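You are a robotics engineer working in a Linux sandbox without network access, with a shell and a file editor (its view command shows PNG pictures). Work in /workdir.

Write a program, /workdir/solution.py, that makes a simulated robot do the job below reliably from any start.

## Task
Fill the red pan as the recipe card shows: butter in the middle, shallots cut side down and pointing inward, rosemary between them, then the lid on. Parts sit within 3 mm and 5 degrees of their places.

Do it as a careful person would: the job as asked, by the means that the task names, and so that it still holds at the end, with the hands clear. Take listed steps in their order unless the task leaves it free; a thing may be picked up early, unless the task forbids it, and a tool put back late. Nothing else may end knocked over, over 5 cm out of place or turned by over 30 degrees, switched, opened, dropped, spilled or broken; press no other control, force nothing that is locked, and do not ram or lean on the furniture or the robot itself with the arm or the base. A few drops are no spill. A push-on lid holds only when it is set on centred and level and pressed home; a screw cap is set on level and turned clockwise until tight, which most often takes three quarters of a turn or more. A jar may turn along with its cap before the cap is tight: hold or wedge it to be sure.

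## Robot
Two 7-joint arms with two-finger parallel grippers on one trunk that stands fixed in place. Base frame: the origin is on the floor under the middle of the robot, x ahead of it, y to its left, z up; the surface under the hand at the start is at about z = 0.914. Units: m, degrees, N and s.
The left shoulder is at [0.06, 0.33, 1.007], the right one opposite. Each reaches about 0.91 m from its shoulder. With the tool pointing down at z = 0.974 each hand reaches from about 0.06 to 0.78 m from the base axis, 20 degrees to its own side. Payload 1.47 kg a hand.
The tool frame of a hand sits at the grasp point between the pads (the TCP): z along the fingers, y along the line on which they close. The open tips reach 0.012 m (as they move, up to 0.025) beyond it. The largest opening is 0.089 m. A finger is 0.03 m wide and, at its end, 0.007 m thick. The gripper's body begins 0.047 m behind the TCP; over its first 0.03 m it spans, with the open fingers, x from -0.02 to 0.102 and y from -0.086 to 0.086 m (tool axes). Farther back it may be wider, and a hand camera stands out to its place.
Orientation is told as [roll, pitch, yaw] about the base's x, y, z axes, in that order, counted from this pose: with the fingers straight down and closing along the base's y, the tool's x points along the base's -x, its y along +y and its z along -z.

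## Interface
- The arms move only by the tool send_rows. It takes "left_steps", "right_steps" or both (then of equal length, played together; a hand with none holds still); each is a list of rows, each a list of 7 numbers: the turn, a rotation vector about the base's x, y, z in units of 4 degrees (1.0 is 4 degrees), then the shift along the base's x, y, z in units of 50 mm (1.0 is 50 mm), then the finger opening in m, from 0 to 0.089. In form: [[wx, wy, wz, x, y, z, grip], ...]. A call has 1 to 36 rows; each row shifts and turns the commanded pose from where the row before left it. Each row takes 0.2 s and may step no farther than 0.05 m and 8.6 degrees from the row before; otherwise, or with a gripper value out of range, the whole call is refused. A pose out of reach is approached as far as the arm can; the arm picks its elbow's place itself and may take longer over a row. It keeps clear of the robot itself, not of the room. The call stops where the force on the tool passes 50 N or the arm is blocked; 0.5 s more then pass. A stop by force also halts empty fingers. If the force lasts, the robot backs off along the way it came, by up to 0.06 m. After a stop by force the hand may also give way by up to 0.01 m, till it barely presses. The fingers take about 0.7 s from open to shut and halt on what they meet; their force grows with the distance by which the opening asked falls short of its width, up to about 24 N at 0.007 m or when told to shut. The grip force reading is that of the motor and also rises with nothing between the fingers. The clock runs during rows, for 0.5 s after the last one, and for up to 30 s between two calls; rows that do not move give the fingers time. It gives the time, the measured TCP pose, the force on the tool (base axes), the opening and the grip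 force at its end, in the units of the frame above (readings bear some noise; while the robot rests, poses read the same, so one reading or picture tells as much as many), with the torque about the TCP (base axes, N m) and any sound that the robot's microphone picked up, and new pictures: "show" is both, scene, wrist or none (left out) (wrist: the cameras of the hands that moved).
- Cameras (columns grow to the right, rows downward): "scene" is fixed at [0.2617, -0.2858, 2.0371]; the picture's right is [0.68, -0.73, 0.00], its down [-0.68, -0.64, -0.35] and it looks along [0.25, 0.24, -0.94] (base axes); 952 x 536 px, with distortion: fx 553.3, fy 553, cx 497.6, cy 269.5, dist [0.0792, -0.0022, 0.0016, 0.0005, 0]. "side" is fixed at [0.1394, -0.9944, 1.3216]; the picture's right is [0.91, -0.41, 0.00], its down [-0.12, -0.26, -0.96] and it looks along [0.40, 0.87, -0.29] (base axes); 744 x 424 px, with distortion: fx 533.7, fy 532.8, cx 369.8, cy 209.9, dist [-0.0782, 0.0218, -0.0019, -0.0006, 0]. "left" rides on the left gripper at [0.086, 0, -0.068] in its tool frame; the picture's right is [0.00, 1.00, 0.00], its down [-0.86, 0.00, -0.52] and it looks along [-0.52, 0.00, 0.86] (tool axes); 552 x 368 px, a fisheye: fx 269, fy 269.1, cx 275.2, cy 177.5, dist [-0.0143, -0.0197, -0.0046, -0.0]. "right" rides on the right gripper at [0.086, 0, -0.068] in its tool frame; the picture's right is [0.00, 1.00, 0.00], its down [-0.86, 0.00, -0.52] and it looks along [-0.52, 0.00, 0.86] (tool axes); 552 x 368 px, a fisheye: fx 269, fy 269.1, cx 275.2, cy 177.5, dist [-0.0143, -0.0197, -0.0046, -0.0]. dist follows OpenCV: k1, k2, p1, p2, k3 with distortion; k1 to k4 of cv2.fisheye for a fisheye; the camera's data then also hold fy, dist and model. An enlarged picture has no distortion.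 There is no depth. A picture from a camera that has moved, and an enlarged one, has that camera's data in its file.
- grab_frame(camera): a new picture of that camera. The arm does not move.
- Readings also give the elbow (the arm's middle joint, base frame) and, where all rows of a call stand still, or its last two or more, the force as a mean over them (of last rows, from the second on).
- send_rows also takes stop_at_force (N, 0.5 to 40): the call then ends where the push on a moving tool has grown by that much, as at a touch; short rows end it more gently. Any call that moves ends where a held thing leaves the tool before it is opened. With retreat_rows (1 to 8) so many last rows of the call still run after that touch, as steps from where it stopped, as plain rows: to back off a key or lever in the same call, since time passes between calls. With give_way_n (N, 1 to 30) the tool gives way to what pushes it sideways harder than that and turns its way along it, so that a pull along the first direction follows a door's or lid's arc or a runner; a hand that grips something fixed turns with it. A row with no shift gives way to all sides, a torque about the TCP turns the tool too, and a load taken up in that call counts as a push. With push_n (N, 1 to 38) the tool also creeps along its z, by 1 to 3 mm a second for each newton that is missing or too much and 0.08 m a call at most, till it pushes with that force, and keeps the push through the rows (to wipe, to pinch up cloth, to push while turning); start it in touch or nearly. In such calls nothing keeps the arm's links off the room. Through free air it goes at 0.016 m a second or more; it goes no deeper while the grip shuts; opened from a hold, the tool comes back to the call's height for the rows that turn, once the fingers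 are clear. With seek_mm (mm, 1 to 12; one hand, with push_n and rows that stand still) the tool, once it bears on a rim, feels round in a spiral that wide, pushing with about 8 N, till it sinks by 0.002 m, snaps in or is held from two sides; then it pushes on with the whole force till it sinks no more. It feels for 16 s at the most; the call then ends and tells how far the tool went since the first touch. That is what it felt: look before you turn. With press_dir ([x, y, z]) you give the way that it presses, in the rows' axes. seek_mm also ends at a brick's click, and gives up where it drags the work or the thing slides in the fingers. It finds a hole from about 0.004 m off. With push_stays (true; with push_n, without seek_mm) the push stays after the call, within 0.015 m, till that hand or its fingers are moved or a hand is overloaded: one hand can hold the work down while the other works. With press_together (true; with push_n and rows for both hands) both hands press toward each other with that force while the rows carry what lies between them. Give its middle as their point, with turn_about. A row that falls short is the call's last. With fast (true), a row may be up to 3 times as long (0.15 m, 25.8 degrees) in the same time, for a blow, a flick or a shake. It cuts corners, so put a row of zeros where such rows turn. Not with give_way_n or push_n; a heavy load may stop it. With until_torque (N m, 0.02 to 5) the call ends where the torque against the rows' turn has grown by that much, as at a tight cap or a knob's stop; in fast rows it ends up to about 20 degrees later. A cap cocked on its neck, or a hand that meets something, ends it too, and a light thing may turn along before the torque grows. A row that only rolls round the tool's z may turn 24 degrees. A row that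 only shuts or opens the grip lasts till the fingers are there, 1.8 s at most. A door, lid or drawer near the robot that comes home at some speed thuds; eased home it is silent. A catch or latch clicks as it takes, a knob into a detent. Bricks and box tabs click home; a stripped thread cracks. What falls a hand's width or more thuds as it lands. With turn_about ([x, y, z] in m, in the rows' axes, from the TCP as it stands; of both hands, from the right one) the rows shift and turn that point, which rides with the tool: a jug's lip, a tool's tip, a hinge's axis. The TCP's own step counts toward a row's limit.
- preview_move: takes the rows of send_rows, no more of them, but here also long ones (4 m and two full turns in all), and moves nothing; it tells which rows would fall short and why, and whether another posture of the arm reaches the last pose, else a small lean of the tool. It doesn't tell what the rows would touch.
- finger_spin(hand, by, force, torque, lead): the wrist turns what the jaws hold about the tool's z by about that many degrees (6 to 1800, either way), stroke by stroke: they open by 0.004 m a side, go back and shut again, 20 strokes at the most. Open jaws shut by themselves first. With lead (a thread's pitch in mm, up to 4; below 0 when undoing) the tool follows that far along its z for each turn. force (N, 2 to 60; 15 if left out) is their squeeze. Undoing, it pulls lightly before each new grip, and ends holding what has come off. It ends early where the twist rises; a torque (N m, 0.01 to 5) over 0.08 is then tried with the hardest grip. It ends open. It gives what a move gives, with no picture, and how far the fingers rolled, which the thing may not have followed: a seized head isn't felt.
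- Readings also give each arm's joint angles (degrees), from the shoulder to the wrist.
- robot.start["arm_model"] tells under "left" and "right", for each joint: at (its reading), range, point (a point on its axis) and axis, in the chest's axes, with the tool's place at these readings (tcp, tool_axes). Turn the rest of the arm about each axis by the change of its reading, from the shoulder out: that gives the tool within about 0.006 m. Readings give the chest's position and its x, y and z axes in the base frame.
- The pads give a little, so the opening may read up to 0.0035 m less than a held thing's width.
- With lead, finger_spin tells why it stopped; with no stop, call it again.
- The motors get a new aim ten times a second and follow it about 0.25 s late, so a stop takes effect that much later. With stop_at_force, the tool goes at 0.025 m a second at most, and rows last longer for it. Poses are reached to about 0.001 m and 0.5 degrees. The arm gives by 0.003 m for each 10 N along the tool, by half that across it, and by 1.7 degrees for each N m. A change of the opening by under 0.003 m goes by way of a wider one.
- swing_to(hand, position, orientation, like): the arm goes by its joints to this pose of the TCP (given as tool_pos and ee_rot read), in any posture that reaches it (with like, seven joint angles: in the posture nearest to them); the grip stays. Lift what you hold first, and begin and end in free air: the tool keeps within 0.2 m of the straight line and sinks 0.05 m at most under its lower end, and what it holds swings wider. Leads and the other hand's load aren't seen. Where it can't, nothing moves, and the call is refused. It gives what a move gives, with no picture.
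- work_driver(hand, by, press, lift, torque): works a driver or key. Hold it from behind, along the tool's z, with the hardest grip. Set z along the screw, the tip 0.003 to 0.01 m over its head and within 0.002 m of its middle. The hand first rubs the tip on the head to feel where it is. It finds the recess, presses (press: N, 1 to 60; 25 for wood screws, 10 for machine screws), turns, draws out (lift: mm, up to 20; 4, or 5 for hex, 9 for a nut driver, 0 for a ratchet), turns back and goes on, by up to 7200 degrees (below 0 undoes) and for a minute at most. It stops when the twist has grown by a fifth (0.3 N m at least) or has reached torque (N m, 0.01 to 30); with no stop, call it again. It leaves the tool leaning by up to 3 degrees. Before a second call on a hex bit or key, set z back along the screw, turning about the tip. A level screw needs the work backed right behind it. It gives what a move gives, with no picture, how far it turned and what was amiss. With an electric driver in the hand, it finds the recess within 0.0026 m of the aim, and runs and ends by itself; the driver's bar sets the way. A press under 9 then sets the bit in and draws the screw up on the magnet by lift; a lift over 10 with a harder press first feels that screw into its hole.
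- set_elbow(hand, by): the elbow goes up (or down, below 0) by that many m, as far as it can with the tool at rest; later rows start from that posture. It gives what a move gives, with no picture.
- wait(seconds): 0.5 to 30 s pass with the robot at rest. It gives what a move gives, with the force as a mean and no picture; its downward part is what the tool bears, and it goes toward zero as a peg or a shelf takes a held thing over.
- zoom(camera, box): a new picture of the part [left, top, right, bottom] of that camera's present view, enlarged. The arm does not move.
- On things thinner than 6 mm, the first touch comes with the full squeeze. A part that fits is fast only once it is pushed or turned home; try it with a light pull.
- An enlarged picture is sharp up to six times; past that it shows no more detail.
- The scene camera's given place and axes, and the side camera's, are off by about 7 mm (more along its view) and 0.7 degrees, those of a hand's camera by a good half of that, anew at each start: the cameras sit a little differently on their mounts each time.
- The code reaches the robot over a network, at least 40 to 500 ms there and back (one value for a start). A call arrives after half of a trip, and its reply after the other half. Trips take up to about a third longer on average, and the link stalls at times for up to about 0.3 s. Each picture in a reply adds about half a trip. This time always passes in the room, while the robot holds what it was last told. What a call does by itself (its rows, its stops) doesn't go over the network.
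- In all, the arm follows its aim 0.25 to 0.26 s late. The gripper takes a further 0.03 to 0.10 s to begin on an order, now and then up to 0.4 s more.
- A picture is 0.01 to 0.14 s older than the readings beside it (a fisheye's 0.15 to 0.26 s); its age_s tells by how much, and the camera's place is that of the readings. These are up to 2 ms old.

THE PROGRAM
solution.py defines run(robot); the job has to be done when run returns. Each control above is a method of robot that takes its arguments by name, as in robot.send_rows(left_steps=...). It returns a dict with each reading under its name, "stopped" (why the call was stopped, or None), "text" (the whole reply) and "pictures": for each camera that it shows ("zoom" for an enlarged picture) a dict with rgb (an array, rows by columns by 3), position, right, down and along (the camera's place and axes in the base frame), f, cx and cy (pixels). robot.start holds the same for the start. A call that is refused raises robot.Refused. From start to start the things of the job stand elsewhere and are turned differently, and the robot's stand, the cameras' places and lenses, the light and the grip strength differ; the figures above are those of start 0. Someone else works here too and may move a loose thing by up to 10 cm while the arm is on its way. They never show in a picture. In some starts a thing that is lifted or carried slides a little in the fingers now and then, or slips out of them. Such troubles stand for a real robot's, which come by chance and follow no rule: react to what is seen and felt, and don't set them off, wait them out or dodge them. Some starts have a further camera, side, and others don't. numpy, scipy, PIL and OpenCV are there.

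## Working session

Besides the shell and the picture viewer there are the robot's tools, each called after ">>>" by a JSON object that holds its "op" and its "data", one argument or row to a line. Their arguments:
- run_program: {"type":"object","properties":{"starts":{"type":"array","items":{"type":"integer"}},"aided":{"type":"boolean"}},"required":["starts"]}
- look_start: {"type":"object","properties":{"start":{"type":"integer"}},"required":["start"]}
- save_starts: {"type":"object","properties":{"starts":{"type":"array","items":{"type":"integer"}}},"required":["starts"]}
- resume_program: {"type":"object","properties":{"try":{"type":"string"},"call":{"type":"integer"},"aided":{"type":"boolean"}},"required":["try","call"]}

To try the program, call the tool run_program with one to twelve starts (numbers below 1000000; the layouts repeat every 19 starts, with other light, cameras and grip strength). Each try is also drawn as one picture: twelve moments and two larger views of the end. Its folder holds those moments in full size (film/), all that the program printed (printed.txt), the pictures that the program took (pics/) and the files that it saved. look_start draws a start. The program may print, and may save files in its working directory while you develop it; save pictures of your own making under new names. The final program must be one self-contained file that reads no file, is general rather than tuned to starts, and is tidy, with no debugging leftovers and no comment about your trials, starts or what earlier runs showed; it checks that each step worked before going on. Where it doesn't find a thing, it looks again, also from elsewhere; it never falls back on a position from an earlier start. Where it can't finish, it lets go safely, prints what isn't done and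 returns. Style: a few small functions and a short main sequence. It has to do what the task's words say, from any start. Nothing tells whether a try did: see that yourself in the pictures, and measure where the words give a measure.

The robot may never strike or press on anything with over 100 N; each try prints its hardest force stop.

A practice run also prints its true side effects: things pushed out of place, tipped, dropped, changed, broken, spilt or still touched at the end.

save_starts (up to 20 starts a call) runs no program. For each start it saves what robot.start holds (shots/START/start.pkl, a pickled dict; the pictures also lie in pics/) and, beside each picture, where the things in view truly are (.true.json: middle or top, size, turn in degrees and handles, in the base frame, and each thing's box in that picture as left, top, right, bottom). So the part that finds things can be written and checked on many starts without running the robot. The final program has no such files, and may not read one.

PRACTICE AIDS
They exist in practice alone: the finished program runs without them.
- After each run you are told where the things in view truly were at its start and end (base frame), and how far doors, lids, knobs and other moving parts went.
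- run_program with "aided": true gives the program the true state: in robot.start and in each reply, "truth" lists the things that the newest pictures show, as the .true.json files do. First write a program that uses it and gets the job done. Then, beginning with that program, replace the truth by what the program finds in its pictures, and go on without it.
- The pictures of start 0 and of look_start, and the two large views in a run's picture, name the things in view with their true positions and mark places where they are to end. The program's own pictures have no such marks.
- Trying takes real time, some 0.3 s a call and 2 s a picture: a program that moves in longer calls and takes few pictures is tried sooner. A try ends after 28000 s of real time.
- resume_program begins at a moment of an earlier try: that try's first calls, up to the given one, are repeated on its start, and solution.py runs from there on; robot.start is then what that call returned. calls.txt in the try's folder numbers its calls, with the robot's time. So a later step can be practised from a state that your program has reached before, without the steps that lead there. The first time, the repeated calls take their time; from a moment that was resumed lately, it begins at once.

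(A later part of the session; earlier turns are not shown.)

View /workdir/tmp/a.png

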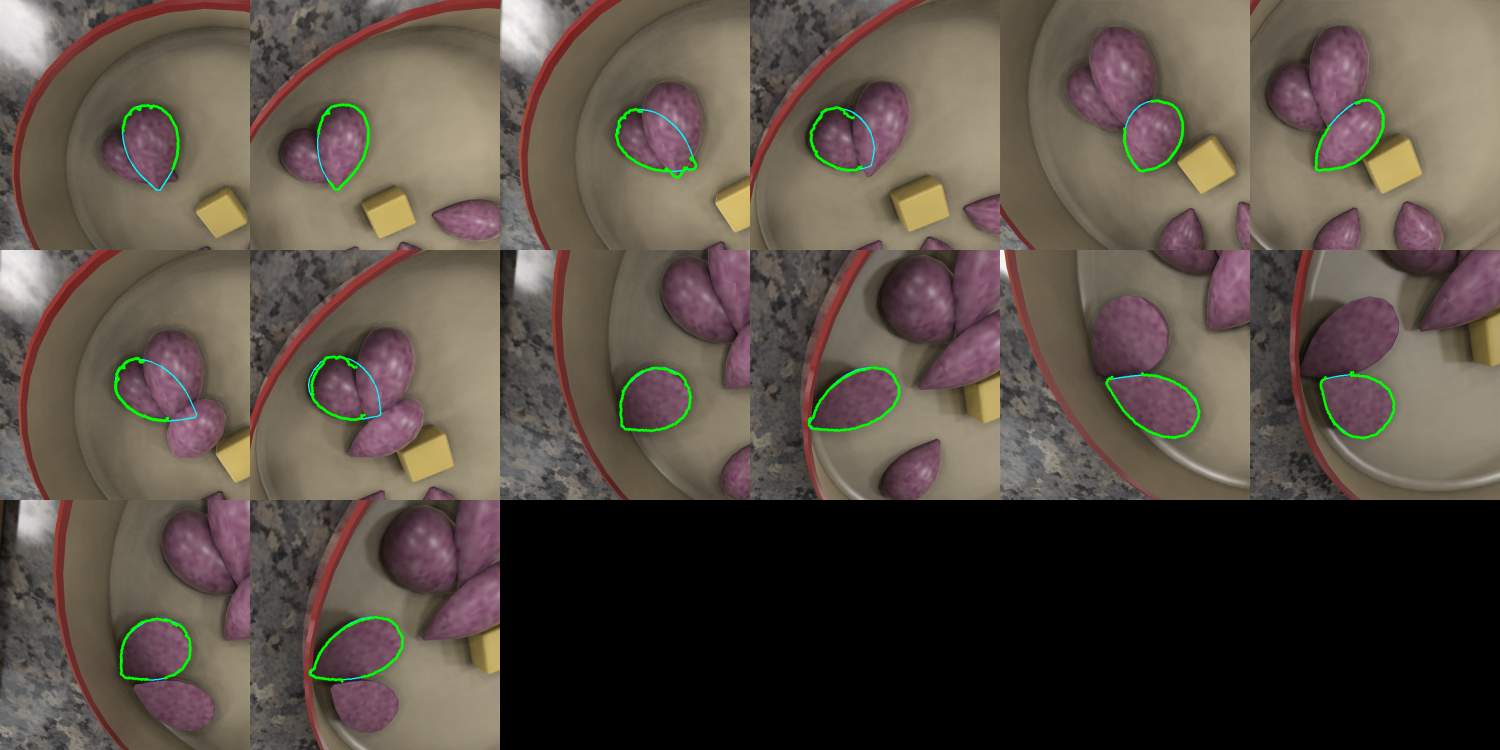

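```bash
cd /workdir; ls; ls dev tmp | head -150; wc -l dev/*.py; cmp solution.py tmp/final_v2.py && echo same; ls runs | tail -40
```

```text
dev
dev_bak_0810
dev_bak_1300
pics
runs
shots
solution.py
start0
tmp
dev:
all.py
build.sh
dbg.py
p1_base.py
p2_hand.py
p3_see.py
p4_plan.py
p5_job.py

tmp:
A.txt
B.txt
a.png
a1.py
a2.py
a3.py
a4.py
a5.py
a6.py
a7.py
a8.py
a9.py
b.png
b1.py
b2.py
b3.py
c.png
c1.py
c2.py
c3.py
c4.py
c5.py
c6.py
cal0.py
cal1.py
card.png
cardall.py
cardbox.py
cardcmp.py
cards.png
chk.py
collect.py
d1.py
d2.py
d3.py
e1.py
e2.py
e3.py
e4.py
e5.py
ends.txt
ends2.txt
exp.py
exp1.py
exp_card.py
exp_drop.py
exp_see.py
explib.py
f1.py
f2.py
f3.py
fake.py
final_v1.py
final_v2.py
g1.py
g2.py
g3.py
g4.py
g5.py
g6.py
g7.py
h1.py
h2.py
h3.py
h4.py
k1.py
k2.py
k3.py
k4.py
k5.py
lay.png
lay.py
ld.py
leaves.pkl
leaves2.pkl
lg.py
m0.png
m1.py
m12.png
m16.png
m4.png
m8.png
mg.py
mont.py
mountA1.pkl
mountA12.pkl
mountA14.pkl
mountA16.pkl
mountA2.pkl
mountA26.pkl
mountA30.pkl
mountA4.pkl
mountA8.pkl
mountA9.pkl
o1.txt
o2.txt
r1.py
r2.py
r3.py
r4.py
r6.png
r7.png
r8.png
ra.png
rect.py
s1.py
s2.py
s3.py
s4.py
s5.py
s6.py
s7.py
tr.sh
u1.py
u2.py
v1.py
v2.py
w1.py
w2.py
  1371 dev/all.py
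    82 dev/dbg.py
   234 dev/p1_base.py
   176 dev/p2_hand.py
   385 dev/p3_see.py
   168 dev/p4_plan.py
   408 dev/p5_job.py
  2824 total
same
019_start2
019_start26
019_start3
019_start7
020_start26
020_start3
020_start45
020_start7
021_start100
021_start101
021_start102
021_start103
021_start104
021_start105
021_start106
021_start107
021_start108
021_start109
021_start110
021_start111
022_start1
022_start13
022_start16
022_start18
022_start6
022_start8
023_start112
023_start113
023_start114
023_start115
023_start116
023_start117
023_start118
023_start121
023_start122
023_start127
023_start129
023_start140
024_start129
025_start129
```

```bash
cd /workdir; cat dev/build.sh; cat dev/p1_base.py dev/p2_hand.py
```

```text
#!/bin/bash
cd /workdir
cat dev/p1_base.py dev/p2_hand.py dev/p3_see.py dev/p4_plan.py dev/p5_job.py > dev/all.py
if [ "$1" = final ]; then cp dev/all.py solution.py; else cat dev/all.py dev/dbg.py $2 > solution.py; fi
"""Fills the pan as the recipe card shows and puts its lid on."""
import contextlib
import copy
import functools
import itertools

import cv2
import numpy as np
from scipy.optimize import approx_fprime, least_squares
from scipy.spatial.transform import Rotation

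COUNTER = 0.914
UP = np.array([0.0, 0.0, 1.0])
FINGERS_DOWN = np.diag([-1.0, 1.0, -1.0])
CAMERA_IN_TOOL = np.array([0.0866, 0.0, -0.068])
WIDE_OPEN = 0.089
MAX_TWIST = 150
TRAVEL_HEIGHT = COUNTER + 0.11


class Trouble(Exception):
    """A step did not work out; the caller may look again and retry."""


# ---------------------------------------------------------------- geometry

def turn(vector):
    return Rotation.from_rotvec(vector, degrees=True).as_matrix()


def turn_of(matrix):
    return Rotation.from_matrix(matrix).as_rotvec(degrees=True)


def wrap(angle, period=360):
    return (angle + period / 2) % period - period / 2


def heading(degrees):
    a = np.radians(degrees)
    return np.stack([np.cos(a), np.sin(a), 0 * a], -1)


def bearing(vector):
    return np.degrees(np.arctan2(vector[..., 1], vector[..., 0]))


def gap(a, b):
    return np.linalg.norm((np.asarray(a) - b)[..., :2], axis=-1)


def at_height(point, z):
    return np.array([point[0], point[1], z])


class Pose:
    """A rigid placement, or an array of them: position p and axes R (as columns)."""

    def __init__(self, p, R=np.eye(3)):
        self.p, self.R = np.array(p, float), R

    @classmethod
    def flat(cls, p, yaw):
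        return cls(p, turn(yaw * UP))

    def __matmul__(self, other):
        return Pose(self.out(other.p), self.R @ other.R)

    def __getitem__(self, index):
        return Pose(self.p[index], self.R[index])

    def out(self, points):
        return points @ self.R.T + self.p

    def into(self, points):
        return (points - self.p) @ self.R

    def moved(self, shift):
        return Pose(self.p + shift, self.R)

    def backed(self, distance):
        return self.moved(-distance * self.R[:, 2])

    def nudged(self, step):
        """Shifted by step[:3] (mm) and turned by step[3:] (degrees)."""
        return Pose(self.p + step[:3] / 1000, turn(step[3:]) @ self.R)

    @property
    def yaw(self):
        return bearing(self.R[..., 0])

    @property
    def tilt(self):
        return np.degrees(np.arccos(np.clip(self.R[..., 2, 2], -1, 1)))


# ----------------------------------------------------------------- cameras

class View:
    """A picture with its camera; mount and white correct its given place and colours."""

    def __init__(self, picture, mount=Pose([0, 0, 0]), white=1.0):
        axes = np.array([picture["right"], picture["down"], picture["along"]]).T
        self.picture, self.white = picture, white
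        self.rgb = np.ascontiguousarray(picture["rgb"] / white, np.float32)
        self.pose = Pose(picture["position"], turn(turn_of(axes))) @ mount
        self.focal = np.array([picture["f"], picture.get("fy", picture["f"])])
        self.model, self.k = picture.get("model"), picture.get("dist")
        self.enlarged = self.model is None
        self.centre = np.array([picture["cx"], picture["cy"]]) - (0 if self.enlarged else 0.5)

    def fisheye_gain(self, angle):
        return np.polyval([*self.k[3::-1], 1], angle ** 2)

    def project(self, points):
        q = self.pose.into(points)
        if self.model == "fisheye":
            r = np.hypot(q[..., :1], q[..., 1:2]) + 1e-12
            angle = np.minimum(np.arctan2(r, q[..., 2:]), 1.3)
            xy = q[..., :2] / r * angle * self.fisheye_gain(angle)
        else:
            xy = q[..., :2] / np.maximum(q[..., 2:], 1e-3)
            if not self.enlarged:
                r2 = np.minimum((xy ** 2).sum(-1, keepdims=True), 1.5)
                xy = xy * (1 + self.k[0] * r2 + self.k[1] * r2 ** 2)
        return xy * self.focal + self.centre

    def on_plane(self, pixels, z):
        """Where the rays of a hand camera's pixels meet the height z."""
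        xy = (pixels - self.centre) / self.focal
        if self.model == "fisheye":
            angle = r = np.linalg.norm(xy, axis=-1, keepdims=True) + 1e-12
            for _ in range(6):
                angle = r / self.fisheye_gain(angle)
            xy = xy / r * np.tan(angle)
        rays = np.concatenate([xy, np.ones_like(xy[..., :1])], -1) @ self.pose.R.T
        return self.pose.p + rays * (z - self.pose.p[2]) / rays[..., 2:]

    def sees(self, points):
        pixels = self.project(points)
        inside = ((pixels > 2) & (pixels < np.array(self.rgb.shape[1::-1]) - 3)).all(-1)
        if self.model == "fisheye":
            x, y = np.moveaxis((pixels - self.centre) / self.focal, -1, 0)
            fingers = (y > 0.13) & (abs(x) > 0.28) | (y > 0.55)
            inside &= (np.hypot(x, y) < 0.95) & ~fingers
        return inside

    def colours(self, points):
        """The picture's colours at a two-dimensional array of points."""
        return sample(self.rgb, self.project(points))

    def without(self, bodies):
        """The view with these convex bodies painted over in grey."""
        view = copy.deepcopy(self)
        for body in bodies:
            hull = cv2.convexHull(np.int32(self.project(body).round()))
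            cv2.polylines(cv2.fillConvexPoly(view.rgb, hull, (1, 1, 1)), [hull], True, (1, 1, 1), 3)
        return view


def sample(image, pixels):
    pixels = pixels.astype(np.float32)
    return cv2.remap(image, pixels[..., 0], pixels[..., 1], cv2.INTER_LINEAR,
                     borderMode=cv2.BORDER_REPLICATE)


def grid(pose, half, step):
    """Points on the xy plane of a pose, as the pixels of a top view."""
    xs, ys = (np.arange(-n, n + 1) * step for n in np.round(np.broadcast_to(half, 2) / step))
    return pose.out(np.stack(np.broadcast_arrays(xs[None], ys[:, None], 0.0), -1))


def blur(image, sigma):
    return cv2.GaussianBlur(image.astype(np.float32), (0, 0), sigma)


def speckles(view, points):
    """The fine pattern in a top view of the counter, and where it shows bare granite."""
    grey = view.colours(points).mean(-1)
    pattern = (blur(grey, 1) - blur(grey, 5)) / (blur(grey, 8) + 1)
    near = gap(points, view.pose.p) < 1.3 * (view.pose.p[2] - COUNTER)
    bare = view.sees(points) & near & (cv2.cornerMinEigenVal(pattern, 9) > 0.012 ** 2)
    bare = cv2.morphologyEx(np.uint8(bare), cv2.MORPH_CLOSE, np.ones((7, 7)))
    return pattern, cv2.erode(bare, np.ones((29, 29))) > 0


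def match_counter(views, reach):
    """Pixel pairs that show the same speckle of the counter in two views."""
    middle = np.mean([view.pose.p for view in views], 0)
    points = grid(Pose(at_height(middle, COUNTER)), 0.36, 0.001)
    maps, pairs, h = [speckles(view, points) for view in views], [], 12
    for i, j in itertools.combinations(range(len(views)), 2):
        (first, usable_i), (second, usable_j) = maps[i], maps[j]
        found = []
        for y, x in np.argwhere((usable_i & usable_j)[40:-40:10, 40:-40:10]) * 10 + 40:
            w = h + reach
            score = cv2.matchTemplate(second[y - w:y + w + 1, x - w:x + w + 1],
                                      first[y - h:y + h + 1, x - h:x + h + 1], cv2.TM_CCOEFF_NORMED)
            _, best, _, (u, v) = cv2.minMaxLoc(score)
            if best < 0.75 or not (0 < u < 2 * reach and 0 < v < 2 * reach):
                continue
            before, after = score[[v, v - 1], [u - 1, u]], score[[v, v + 1], [u + 1, u]]
            sharpness = 2 * best - before - after
            if sharpness.min() > 0.03:
                shift = np.array([u, v]) - reach + (after - before) / (2 * sharpness)
                found.append([points[y, x], points[y, x] + np.append(shift, 0) / 1000])
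        if found:
            found = np.array(found)
            pairs.append((i, views[i].project(found[:, 0]), j, views[j].project(found[:, 1])))
    return pairs


def solve_mount(pictures):
    """The correction of a hand camera's mount that makes its pictures agree, and the granite's colour."""
    def views_for(step):
        return [View(picture, Pose([0, 0, 0]).nudged(step)) for picture in pictures]

    def mismatch(step):
        views = views_for(step)
        return np.concatenate([(views[i].on_plane(a, COUNTER) - views[j].on_plane(b, COUNTER))[:, :2].ravel()
                               for i, a, j, b in pairs]) * 1000

    step = np.zeros(6)
    for reach, scales in ((26, (5, 1)), (4, (0.3,))):
        pairs = match_counter(views_for(step), reach)
        if len(pairs) < 3:
            raise Trouble("too little of the counter is in view to calibrate a hand camera")
        for scale in scales:
            step = least_squares(mismatch, step, loss="cauchy", f_scale=scale).x
    if (abs(mismatch(step)) < 0.5).sum() < 120:
        raise Trouble("a hand camera's pictures do not agree")
    views = views_for(step)
    granite = np.concatenate([sample(blur(views[i].rgb, 4), a[None])[0] for i, a, _, _ in pairs])
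    return Pose([0, 0, 0]).nudged(step), np.median(granite, 0)


# -------------------------------------------------------------------- arms

def tip_length(opening):
    """How far the fingertips reach beyond the TCP at this opening."""
    return np.sqrt(0.055 ** 2 - (opening / 2 - 0.009) ** 2) - 0.0295


class Hand:
    """One arm with its gripper and camera."""

    def __init__(self, robot, name):
        self.robot, self.name = robot, name
        self.side = 1 if name == "left" else -1
        self.shoulder = np.add(robot.start["chest position"], robot.start["arm_model"][name]["point"][1])
        self.mount, self.white, self.opening = Pose([0, 0, 0]), None, WIDE_OPEN
        self.read(robot.start)

    def read(self, reply):
        self.reply = reply
        axes = Rotation.from_euler("xyz", self.reading("ee_rot"), degrees=True).as_matrix()
        self.pose = Pose(self.reading("tool_pos"), axes @ FINGERS_DOWN)

    def reading(self, key):
        return np.array(self.reply[f"{self.name}_{key}"])

    def compose(self, p, twist, lean=0 * UP):
        """The tool at p, twisted from 'camera away from the shoulder', then leaned."""
        yaw = bearing(p - self.shoulder) + 180 + twist
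        return Pose(p, turn(lean) @ turn(yaw * UP) @ FINGERS_DOWN)

    def twist(self, pose):
        x, z = pose.R[..., 0], pose.R[..., 2]
        return wrap(bearing(x + z * x[..., 2:] / (1.000001 - z[..., 2:])) - bearing(pose.p - self.shoulder))

    def decompose(self, pose):
        axis = np.cross(-UP, pose.R[:, 2])
        return np.r_[pose.p, self.twist(pose), axis / (np.linalg.norm(axis) + 1e-12) * (180 - pose.tilt)]

    def leaning(self, p, lean, twist=0):
        """The tool at p with its fingers pointing away from the shoulder by this angle."""
        return self.compose(p, twist, lean * np.cross(heading(bearing(p - self.shoulder)), UP))

    def spare_reach(self, pose):
        """How far the elbow is from straight at this pose."""
        along = pose.R[..., 2]
        back = self.shoulder - (pose.p - 0.2467 * along)
        height = (back * along).sum(-1)
        return 0.638 - np.hypot(height, np.sqrt((back ** 2).sum(-1) - height ** 2) - 0.076)

    def within_reach(self, pose):
        """The pose, drawn toward the shoulder as far as need be."""
        inward = -heading(bearing(pose.p - self.shoulder))
        while self.spare_reach(pose) < 0 and gap(pose.p, self.shoulder) > 0.2:
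            pose = pose.moved(0.004 * inward)
        return pose

    def strain(self, pose):
        """How awkward it is to work at a pose; infinite where the arm cannot."""
        twist, lean = abs(self.twist(pose)), 180 - pose.tilt
        able = (self.spare_reach(pose.moved(0.025 * UP)) > 0) & (twist < MAX_TWIST) & (lean < 72)
        return np.where(able, 0.15 * lean + (lean / 18) ** 3 + 0.02 * twist + (twist / 125) ** 10, np.inf)

    def rows_through(self, poses, steps, swing=7.5):
        """Rows of at most these shifts and this turn that keep the wrist within its range."""
        here, last, rows = self.decompose(self.pose), self.pose, []
        joint = self.side * self.reading("joint angles")[6]
        here[3] = joint + wrap(here[3] - joint)
        for pose, step in zip(poses, np.broadcast_to(steps, len(poses))):
            there = self.decompose(pose)
            for count in itertools.count(int(np.linalg.norm(pose.p - last.p) / step) + 1):
                path = [self.compose(s[:3], s[3], s[4:]) for s in np.linspace(here, there, count + 1)[1:]]
                more = np.array([np.r_[turn_of(b.R @ a.R.T) / 4, (b.p - a.p) / 0.05, self.opening]
                                 for a, b in zip([last] + path, path)])
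                if np.linalg.norm(more[:, :3], axis=1).max() * 4 < swing and abs(there - here)[3] / count < 90:
                    break
            here, last, rows = there, pose, rows + more.tolist()
        return rows

    def can_follow(self, poses):
        rows = self.rows_through(poses, 0.3, 40)[:36]
        return "fall short" not in self.robot.preview_move(**{f"{self.name}_steps": rows})["text"]

    def send(self, rows, **options):
        """Play the rows; gives the reason if they were stopped."""
        for first in range(0, len(rows), 36):
            self.read(self.robot.send_rows(**{f"{self.name}_steps": rows[first:first + 36]}, **options))
            if self.reply["stopped"]:
                return self.reply["stopped"]

    def still(self, count):
        return [[0.0] * 6 + [float(self.opening)]] * count

    def move(self, *poses, step=0.04, rest=0):
        """Go through the poses, then stand still for so many rows."""
        stopped = self.send(self.rows_through(poses, step) + self.still(rest))
        if stopped:
            raise Trouble(stopped)
        if self.distance(poses[-1]) > 0.01:
            raise Trouble(f"the {self.name} hand fell short of its pose")

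    def settle(self, pose):
        """Take up a pose close by exactly."""
        for _ in range(3):
            if self.distance(pose) < 0.0004 and np.linalg.norm(turn_of(pose.R @ self.pose.R.T)) < 0.4:
                return
            self.move(pose, step=0.004, rest=1)

    def feel(self, pose, step, force=3):
        """Go slowly toward the pose; true if a touch ended the move."""
        return self.send(self.rows_through([pose], step) + self.still(1), stop_at_force=force)

    def distance(self, pose):
        return np.linalg.norm(self.pose.p - pose.p)

    def grip(self, opening, rest=2):
        self.opening = float(np.clip(opening, 0, WIDE_OPEN))
        self.send(self.still(1 + rest))

    def holding(self):
        return self.reading("grip_force") > 3 and self.reading("width") > 0.008

    def raised(self, pose, z):
        return self.within_reach(pose.moved(max(z - pose.p[2], 0) * UP))

    def let_go(self, opening, level=TRAVEL_HEIGHT):
        """Open the fingers, draw them back and rise."""
        self.grip(opening, rest=1)
        back = self.within_reach(self.pose.backed(0.025))
        self.move(back, self.raised(back, level), step=(0.008, 0.02))

    def park(self):
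        rest = self.compose(self.shoulder + [0.27, 0.13 * self.side, 0.17], -self.side * 30)
        if self.distance(rest) > 0.02:
            self.move(rest)
            self.read(self.robot.set_elbow(hand=self.name, by=0.2))

    def picture(self, reply, key):
        return dict(reply["pictures"][key], position=self.pose.out(CAMERA_IN_TOOL))

    def picture_from(self, pose):
        self.opening = WIDE_OPEN
        self.move(self.raised(pose, TRAVEL_HEIGHT - 0.01), rest=5)
        return self.picture(self.robot.grab_frame(camera=self.name), self.name)

    def sweep(self, middle):
        """Views of the counter around a point from five poses; the first sweep calibrates the camera."""
        stations = ((135, 0, 0.06, 0.246), (45, 0, -0.06, 0.196), (0, -0.1, 0, 0.246),
                    (-45, 0, 0.06, 0.196), (-135, 0, -0.06, 0.246))
        pictures = [self.picture_from(self.compose(at_height(middle, COUNTER) + shift, -self.side * twist))
                    for twist, *shift in stations]
        if self.white is None:
            self.mount, self.white = solve_mount(pictures)
        return [View(picture, self.mount, self.white) for picture in pictures]

    def viewpoint(self, point, sideways, twist):
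        """The most upright pose in reach that has the point in front of the camera."""
        for lean in range(0, 46, 5):
            axes = self.leaning(point, lean, twist).R
            pose = Pose(point - axes @ [0.03, sideways, 0.10], axes)
            if self.spare_reach(pose) > 0:
                break
        return pose

    def look(self, point, twist=0):
        """Whole and enlarged views of a point from two sides."""
        wholes, close_ups = [], []
        for sideways in (-0.05, 0.05):
            whole = View(self.picture_from(self.viewpoint(point, sideways, twist)), self.mount, self.white)
            half = whole.focal[0] * 0.06 / np.linalg.norm(point - whole.pose.p)
            middle = np.clip(whole.project(point), half, np.array(whole.rgb.shape[1::-1]) - half)
            zoomed = self.robot.zoom(camera=self.name, box=[int(v) for v in np.r_[middle - half, middle + half]])
            wholes.append(whole)
            close_ups.append(View(self.picture(zoomed, "zoom"), self.mount, self.white))
        return wholes, close_ups
```

```bash
cd /workdir; cat dev/p3_see.py
```

```text
# ------------------------------------------------------------------ things

def revolved(xs, radii, sweep=360, height=1.0, base=0.0):
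    """Points on a body of revolution about x, from its profile in mm."""
    x = np.union1d(xs, np.arange(xs[0], xs[-1], 3.0))
    ring = np.roll(heading(np.arange(0, sweep + 1, 7.5 if sweep < 360 else 15)), 1, -1) * [0, 1, height]
    points = np.interp(x, xs, radii)[:, None, None] * ring + x[:, None, None] * [1, 0, 0] + base * UP
    return points.reshape(-1, 3) / 1000


def block(size, rounding):
    """Points on a box with rounded edges, from its size in mm."""
    core = np.array(size) / 2 - rounding
    marks = [np.r_[-half - rounding, np.linspace(-half, half, 7), half + rounding] for half in core]
    points = np.array([p for p in itertools.product(*marks) if (np.abs(p) > core).any()])
    outward = points - np.clip(points, -core, core)
    return (points - outward + rounding * outward / np.linalg.norm(outward, axis=1)[:, None]) / 1000


def needle(number, angle):
    """Points on one of the flat needles that spiral round a sprig's stem, from its angle to the stem."""
    tip = turn([137.508 * number, 0, 0]) @ turn([0, -angle, 0]) @ [12, 0, 0] - 0.7 * UP
    shares = [(0, 0, 0), (0.3, 1.35, 0), (0.3, -1.35, 0), (0.6, 1.2, 0), (0.6, -1.2, 0),
              (0.45, 0, 0.3), (0.45, 0, -0.3), (1, 0, 0)]
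    return (shares @ np.array([tip, heading(bearing(tip) + 90), UP]) + [0.785 * number - 26.3, 0, 0]) / 1000


NEEDLES = np.array([needle(*pair) for pair in enumerate([
    39, 34, 34, 45, 43, 43, 38, 35, 32, 36, 42, 38, 47, 39, 33, 37, 40, 42, 27, 38, 40, 38,
    44, 36, 31, 42, 31, 33, 42, 40, 36, 39, 42, 33, 39, 34, 40, 35, 39, 38, 37, 38, 36, 39,
    31, 34, 33, 27, 26, 28, 29, 35, 32, 28, 34, 21, 24, 26, 21, 25, 21, 22, 18, 13])])
SHALLOT = revolved([-26.7, -26, -24, -21, -17, -12, -7, -2, 3, 8, 13, 18, 26.7],
                   [0, 5.7, 9.3, 12.3, 14.5, 16.2, 16.7, 16.4, 15.5, 13.8, 11.4, 8, 1.2], 180, 1.13, -9.5)
BODY = {"butter": block((28, 28, 17), 1.5), "shallot": SHALLOT, "rosemary": revolved([-36, 36], [8, 8])}
LOOKS = {**BODY, "board": block((230, 280, 12), 2),
         "knob": np.roll(revolved([-7, -6, 6, 7], [16.5, 17.5, 17.5, 16.5]), -1, 1),
         "rosemary": revolved([-26, -19, -10, 15, 28, 33], [1, 6, 6.8, 6.3, 4.7, 1.5])}
AREA = {"butter": 1050e-6, "shallot": 1400e-6, "rosemary": 680e-6, "board": 0.065}
BOARD_TOP, PAN_FLOOR, PAN_RIM, HANDLE_MIDDLE, KNOB_MIDDLE = COUNTER + np.array([12, 5, 50, 35, 45]) / 1000
PART_MIDDLE = COUNTER + 0.016
RIM_RADIUS = 0.1161
BOARD_HALF = np.array([0.115, 0.14])


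def resting(kind, point, yaw, lean=0 * UP):
    """The pose of a part that lies on this point: flat, or leaned about its own axes."""
    axes = turn(yaw * UP) @ turn(lean)
    return Pose(point - (BODY[kind] @ axes[2]).min() * UP, axes)


# -------------------------------------------------------------- perception

def coloured(view, points, kind):
    """Where a top view shows the colour of this kind of thing."""
    rgb = blur(view.colours(points), 1)
    light = rgb.mean(-1)
    r, g, b = np.moveaxis(rgb, -1, 0) / (light + 0.03)
    yellow = 2 * g - r - b > max(0.21, np.percentile((2 * g - r - b)[::4, ::4], 75) + 0.05)
    saturated = (rgb * view.white)[..., 1] > 238
    washed_out = saturated | (abs(g - r - 0.02) < 0.06) & (light > 1.5)
    return view.sees(points) & {
        "butter": yellow & (g - r < 0.03) & (r - b > 0.25) & (light > 0.5) | washed_out & (g - b > 0.22),
        "glare": washed_out & (g - b > np.where(saturated, -0.08, 0.03)),
        "shallot": b - g + 0.3 * np.minimum(r - g, 0.3) > 0.15,
        "shaded shallot": (r + b - 2 * g > 0.2) & (b - g > -0.05) & (r - g < 0.8),
        "rosemary": (g - np.maximum(r, b) > 0.07) & (light < 1.6),
        "board": (g - b > 0.15) & (r - g > 0.1) & (r - g < 1.3 * (g - b)),
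        "enamel": (abs(r - b) < 0.33) & (light > 1.15),
        "red": (r - g > 0.35) & (abs(g - b) < 0.2 * (r - g)),
    }[kind]


def redness(view, points):
    rgb = view.colours(points)
    return (rgb[..., 0] - rgb[..., 1]) / (rgb.mean(-1) + 0.03)


def disc(diameter):
    return cv2.getStructuringElement(cv2.MORPH_ELLIPSE, (int(diameter) | 1,) * 2)


def lobes(contour, step):
    """A contour, cut into convex pieces where notches show that shallots overlap."""
    if not 1.1 < cv2.contourArea(contour) * step ** 2 / AREA["shallot"] < 5:
        return [contour]
    hull = cv2.convexHull(contour)
    depths = [cv2.pointPolygonTest(hull, point, True) for point in contour[:, 0].tolist()]
    if max(depths) * step < 0.003:
        return [contour]
    contour = np.roll(contour, -np.argmax(depths), 0)
    cuts = [(contour[:n], np.r_[contour[n:], contour[:1]])
            for n in np.linspace(0.1, 0.9, 100).dot(len(contour)).astype(int)]
    arcs = min(cuts, key=lambda cut: sum(cv2.contourArea(cv2.convexHull(arc)) ** 1.05 for arc in cut))
    return [lobe for arc in arcs for lobe in lobes(arc, step)]


def mask_of(view, points, kind, glare):
    """Where a top view shows things of this kind; glare may count too."""
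    step = gap(points[0, 0], points[0, 1])
    mask = np.uint8(coloured(view, points, kind) | (glare and coloured(view, points, "glare")))
    if kind == "rosemary":
        near = cv2.dilate(cv2.morphologyEx(mask, cv2.MORPH_OPEN, disc(0.0008 / step)), disc(0.012 / step))
        greener = cv2.morphologyEx(blur(redness(view, points), 1), cv2.MORPH_BLACKHAT, disc(0.018 / step)) > 0.13
        mask = cv2.morphologyEx(near & greener | mask & (not view.enlarged), cv2.MORPH_CLOSE, disc(0.004 / step))
    mask = cv2.morphologyEx(mask, cv2.MORPH_OPEN, disc(0.003 / step))
    if kind == "shallot":
        mask = cv2.dilate(mask, disc(0.016 / step)) & coloured(view, points, "shaded shallot")
        purple = view.colours(points) @ [1, -2, 1]
        mask &= cv2.erode(mask, disc(0.003 / step)) | (blur(purple, 1) > blur(purple, 3))
        mask = cv2.morphologyEx(mask, cv2.MORPH_OPEN, disc(0.003 / step))
    return mask


def patches(view, points, kind, glare=False):
    """The patches in a top view that may be of this kind, as (flat pose, outline)."""
    step, mask = gap(points[0, 0], points[0, 1]), mask_of(view, points, kind, glare)
    inner = cv2.erode(np.uint8(view.sees(points)), disc(5), borderValue=0) > 0
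    contours = cv2.findContours(mask, cv2.RETR_EXTERNAL, cv2.CHAIN_APPROX_NONE)[0]
    if kind == "shallot":
        contours = [lobe for contour in contours for lobe in lobes(contour, step)]
    for contour in contours:
        share = cv2.contourArea(contour) * step ** 2 / AREA[kind]
        if not 0.3 < share < 4:
            continue
        inside = points[cv2.drawContours(0 * mask, [contour], 0, 1, -1) > 0]
        axis = np.linalg.eigh(np.cov(inside.T))[1][:, -1]
        x, y = contour[::max(1, len(contour) // 120), 0].T
        for piece in np.array_split(inside[np.argsort(inside @ axis)], max(1, int(share + 0.35))):
            axis = np.linalg.eigh(np.cov(piece.T))[1][:, -1]
            yield Pose.flat(piece.mean(0), bearing(axis)), points[y, x][inner[y, x]]


def cast(points, eye, z):
    """Where (mm) the rays from the eye through the points meet the height z."""
    return (eye + (points - eye) * (z - eye[2]) / (points[..., 2:] - eye[2]))[..., :2] * 1000


def off_silhouette(points, eye, outline):
    """How far (mm) each point of an outline lies outside a convex body seen from the eye."""
    shadow = cast(points, eye, outline[0, 2])
    hull = shadow[cv2.convexHull(np.float32(shadow), returnPoints=False)[:, 0]]
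    normals = heading(bearing(np.roll(hull, -1, 0) - hull) - 90)[:, :2]
    return (outline[:, :2] * 1000 @ normals.T - (hull * normals).sum(1)).max(1)


def fit_silhouettes(kind, outlines, pose, free, scales=(3, 0.5)):
    """The pose whose silhouettes follow the (eye, outline) pairs, and the share of them that it misses."""
    def nudged(values):
        step = np.zeros(6)
        step[free] = values
        return pose.nudged(step)

    def misfit(values):
        points = nudged(values).out(LOOKS[kind])
        return np.concatenate([off_silhouette(points, *pair) for pair in outlines] + [0.02 * values]) / rough

    values, rough = np.zeros(len(free)), 2 if kind == "rosemary" else 1
    for scale in scales:
        values = least_squares(misfit, values, loss="cauchy", f_scale=scale, max_nfev=25, xtol=1e-3,
                               jac=lambda v: approx_fprime(v, misfit, 0.02)).x
    return nudged(values), np.mean(1 - np.exp(-misfit(values) ** 2))


def needle_lean(view, pose):
    """Above 0 if a sprig's needles fan out toward the +x of the pose, below 0 if the other way."""
    points = grid(pose, (0.024, 0.007), 0.00025)
    across, along = np.gradient(np.log(blur(view.colours(points).mean(-1), 1) + 0.1))
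    return -(along * across * np.sign(pose.into(points)[..., 1])).sum() / (along ** 2 + across ** 2).sum()


def upright(kind, pose):
    """The most upright of the poses in which a part looks the same."""
    if kind == "rosemary":
        x = pose.R[:, 0]
        y = heading(pose.yaw + 90)
        return Pose(pose.p, np.array([x, y, np.cross(x, y)]).T)
    if kind == "butter" and pose.tilt > 90:
        return Pose(pose.p, pose.R @ turn([180, 0, 0]))
    return pose


def outlines_near(kind, views, near, glare):
    """The (eye, outline) pair of the patch nearest to a point in each view, and their middle and yaw."""
    points = grid(Pose(at_height(near, PART_MIDDLE)), 0.075, 0.0003)
    outlines, guesses = [], []
    for view in views:
        found = [(guess, edge[gap(edge, guess.p) < 0.04]) for guess, edge in patches(view, points, kind, glare)]
        found = [patch for patch in found if len(patch[1]) > 20]
        if not found:
            raise Trouble(f"no {kind} is in view where it was expected")
        guess, outline = min(found, key=lambda patch: gap(patch[0].p, guesses[0].p if guesses else near))
        guesses.append(guess)
        outlines.append((view.pose.p, outline))
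    return outlines, np.mean([guess.p for guess in guesses], 0), guesses[0].yaw


def measure_part(kind, views, near, ground):
    """The pose of the part that the close-ups show near a point; ground gives the height under it."""
    def clearance(pose):
        body = pose.out(BODY[kind])
        return body[:, 2] - ground(body)

    glare = kind == "butter" and ground(near) in (COUNTER, BOARD_TOP)
    outlines, middle, yaw = outlines_near(kind, views, near, glare)
    starts = {"butter": itertools.product((0, 45, 90, 135), (0, -45, 45, 90)),
              "shallot": itertools.product((0, 180), (0, -25, 25, -155, 155)), "rosemary": ((0, 0), (180, 0))}[kind]
    fits = [fit_silhouettes(kind, outlines, Pose(middle, turn((yaw + spin) * UP) @ turn([roll, 0, 0])), range(6))
            for spin, roll in starts]
    if kind == "rosemary":
        fits = [fit for fit in fits if sum(needle_lean(view, upright(kind, fit[0])) for view in views) > 0] or fits
    pose, missed = min(fits, key=lambda fit: fit[1] + 6 * abs(clearance(fit[0]).min()))
    pose = upright(kind, pose)
    for level in np.unique(ground(pose.out(BODY[kind])))[:2]:
        flat = resting(kind, at_height(pose.p, level), pose.yaw)
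        lying, missed_lying = fit_silhouettes(kind, outlines, flat, [0, 1, 5])
        if missed_lying < missed + 0.09 and np.mean(clearance(lying) < -0.002) < 0.03:
            pose, missed = lying, missed_lying
            break
    if missed > 0.45:
        raise Trouble(f"the pictures of the {kind} do not agree")
    return pose


def match_needles(views, pose):
    """The pose of a sprig that lies flat, refined by its needles, and how far it is rolled about its stem."""
    def detail(image):
        return blur(image, 1) - blur(image, 5)

    def drawn(eye, roll):
        image = np.zeros((81, 321), np.uint8)
        for points in cast(NEEDLES @ turn([roll, 0, 0]).T, eye, 0) * 4 + [160, 40]:
            cv2.fillConvexPoly(image, cv2.convexHull(np.int32(points * 8)), 1, shift=3)
        return detail(image)

    frames = [Pose.flat(pose.p, pose.yaw + change) for change in np.arange(-4.2, 4.3, 0.6)]
    seen = [[detail(np.minimum(-redness(view, grid(frame, (0.046, 0.014), 0.00025)), 0.3)) for view in views]
            for frame in frames]
    matches = [(0.4, pose, 0)]
    for roll in range(-135, 181, 45):
        drawings = [drawn(pose.into(view.pose.p), roll) for view in views]
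        for frame, images in zip(frames, seen):
            peaks = [cv2.minMaxLoc(cv2.matchTemplate(*pair, cv2.TM_CCOEFF_NORMED)) for pair in zip(images, drawings)]
            shift = np.append(np.mean([peak[3] for peak in peaks], 0) - [24, 16], 0) * 0.00025
            matches.append((np.mean([peak[1] for peak in peaks]), frame @ Pose(shift), roll))
    return max(matches, key=lambda match: match[0])[1:]


def sightings(views, middle, kind):
    """Where at least two of the views show a part of this kind, as rough poses, the surest first."""
    points = grid(Pose(at_height(middle, PART_MIDDLE)), 0.5, 0.001)
    poses = [pose for view in views for pose, _ in patches(view, points, kind)]
    while poses:
        spots = np.array([pose.p for pose in poses])
        distances = gap(spots[:, None], spots)
        best = (distances < 0.014).sum(1).argmax()
        if (distances[best] < 0.014).sum() < 2:
            return
        yield Pose(spots[distances[best] < 0.014].mean(0), poses[best].R)
        poses = list(itertools.compress(poses, distances[best] > 0.028))


def vote(views, points, opinion):
    """The mean of the views' opinions on each point; steep views count more."""
    rays = np.array([view.pose.p - points for view in views])
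    weights = np.array([view.sees(points) for view in views]) * rays[..., 2] ** 2 / (rays ** 2).sum(-1)
    return np.float32((weights * [opinion(view) for view in views]).sum(0) / (weights.sum(0) + 0.4))


def colour_vote(views, points, kind):
    return vote(views, points, lambda view: coloured(view, points, kind))


def mean_over(image, region):
    return cv2.filter2D(image, -1, np.float32(region / region.sum()), borderType=cv2.BORDER_CONSTANT)


def ring(inner, outer, step):
    radius = gap(grid(Pose([0, 0, 0]), outer, step), 0)
    return (radius >= inner) & (radius <= outer)


def best_spot(points, score):
    return points.reshape(-1, 3)[score.argmax()], score.max()


def spot_pan(views, middle, half):
    """The rough centre of the pan: pale enamel with red around it."""
    points = grid(Pose(at_height(middle, PAN_RIM - 0.01)), half, 0.003)
    red = np.maximum(colour_vote(views, points, "red"), colour_vote(views, points + 0.01 * UP, "red"))
    enamel = mean_over(colour_vote(views, points, "enamel") - red, ring(0, 0.105, 0.003))
    return best_spot(points, np.maximum(enamel, 0) ** 2 * mean_over(cv2.dilate(red, disc(5)), ring(0.112, 0.13, 0.003)))


def spot_board(views, middle, half):
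    """The rough pose of the board: a wooden rectangle of its size with none around it."""
    points = grid(Pose(at_height(middle, BOARD_TOP)), half, 0.004)
    wood, found = colour_vote(views, points, "board"), []
    for yaw in range(0, 180, 6):
        beyond = (abs(grid(Pose.flat([0, 0, 0], -yaw), 0.24, 0.004))[..., :2] - BOARD_HALF).max(-1)
        spot, score = best_spot(points, mean_over(wood, beyond < 0) - 2 * mean_over(wood, abs(beyond - 0.025) < 0.015))
        found.append((Pose.flat(spot - 0.006 * UP, yaw), score))
    return max(found, key=lambda pair: pair[1])


def spot_knob(views, near, step):
    """The lid's knob within 5 cm of a point: a dark patch of its shape with brighter ground on every side."""
    def contrast(view):
        light = np.clip(view.colours(points).mean(-1), 0.4, 1.1)
        beyond = off_silhouette(LOOKS["knob"] + near, view.pose.p, around.reshape(-1, 3)).reshape(sector.shape)
        band = np.sign(beyond) * (abs(beyond) < 3)
        rises = [mean_over(light, (sector == n) & (band > 0)) - mean_over(light, (sector == n) & (band < 0))
                 for n in range(6)]
        return np.min(rises, 0) + np.mean(rises, 0) - np.maximum(mean_over(light, beyond < 0) - 0.7, 0)

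    points, around = grid(Pose(near), 0.08, step), grid(Pose(near), 0.03, step)
    sector = (bearing(around - near) + 180) // 60 % 6
    views = [view for view in views if view.sees(points[::10, ::10]).any()]
    if not views:
        return near, 0
    return best_spot(points, vote(views, points, contrast) * (abs(points - near).max(-1) < 0.052))


def measure_board(views, board):
    points = grid(Pose(at_height(board.p, BOARD_TOP)), 0.3, 0.001)
    outlines = [(view.pose.p, outline) for view in views
                for pose, outline in patches(view, points, "board") if gap(pose.p, board.p) < 0.15 and len(outline)]
    if not outlines:
        raise Trouble("the board is not in view")
    return fit_silhouettes("board", outlines, board, [0, 1, 5], (10, 2, 0.5))[0]


def rim_points(views, centre, reach):
    """Where, going out from the centre, the pan's pale inside turns into its red rim."""
    radii = RIM_RADIUS + np.arange(-reach, reach, 0.0002)
    points = at_height(centre, PAN_RIM) + heading(np.arange(0, 360, 2.0))[:, None] * radii[:, None]
    found = []
    for view in views:
        rise = np.gradient(blur(redness(view, points), 2), axis=1)
        rows = np.flatnonzero(view.sees(points).all(1) & (rise.max(1) > 0.012))
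        found.append(points[rows, rise[rows].argmax(1)])
    return np.concatenate(found)


def measure_rim(views, centre):
    """The centre of the pan's rim."""
    def misfit(xy):
        return (gap(rim, np.append(xy, 0)) - RIM_RADIUS) * 1000

    for reach, scale in ((0.03, 5), (0.005, 0.4)):
        rim = rim_points(views, centre, reach)
        if len(rim) < 60:
            raise Trouble("the pan's rim is not in view")
        centre = at_height(least_squares(misfit, centre[:2], loss="cauchy", f_scale=scale).x, PAN_RIM)
    if np.median(abs(misfit(centre[:2]))) > 1.6:
        raise Trouble("the pan's rim is not clearly in view")
    return centre


def measure_pan(views, centre):
    """The pose of the pan's floor, with x along the handle."""
    centre = at_height(measure_rim(views, centre), HANDLE_MIDDLE)
    angles = np.arange(0, 360, 0.5)
    points = centre + heading(angles)[:, None] * np.arange(0.15, 0.25, 0.002)[:, None]
    pose = Pose.flat(centre, angles[blur(colour_vote(views, points, "red"), 6).mean(1).argmax()])
    points = grid(pose.moved(0.2 * pose.R[:, 0]), (0.05, 0.025), 0.0005)
    turns = []
    for view in views:
        red = np.clip(redness(view, points) - 0.2, 0, 0.4) * view.sees(points).all(0)
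        columns = red.sum(0) > 10
        turns.append((red * bearing(pose.into(points))).sum(0)[columns] / red.sum(0)[columns])
    turns = np.concatenate(turns)
    if len(turns) < 100:
        raise Trouble("the pan's handle is not in view")
    return Pose.flat(at_height(centre, PAN_FLOOR), pose.yaw + turns.mean())


def balanced(picture):
    """A view of an uncalibrated camera, with its colours set by the grey things at counter height."""
    points = grid(Pose([0.5, 0, COUNTER]), (0.3, 0.5), 0.005)
    view = View(picture)
    colours = blur(view.colours(points), 2)[view.sees(points)]
    grey = colours[(np.ptp(colours, axis=1) < 0.3 * colours.mean(1)) & (colours.mean(1) > 25)]
    return View(picture, white=np.median(grey, 0) if len(grey) > 100 else 90)
```

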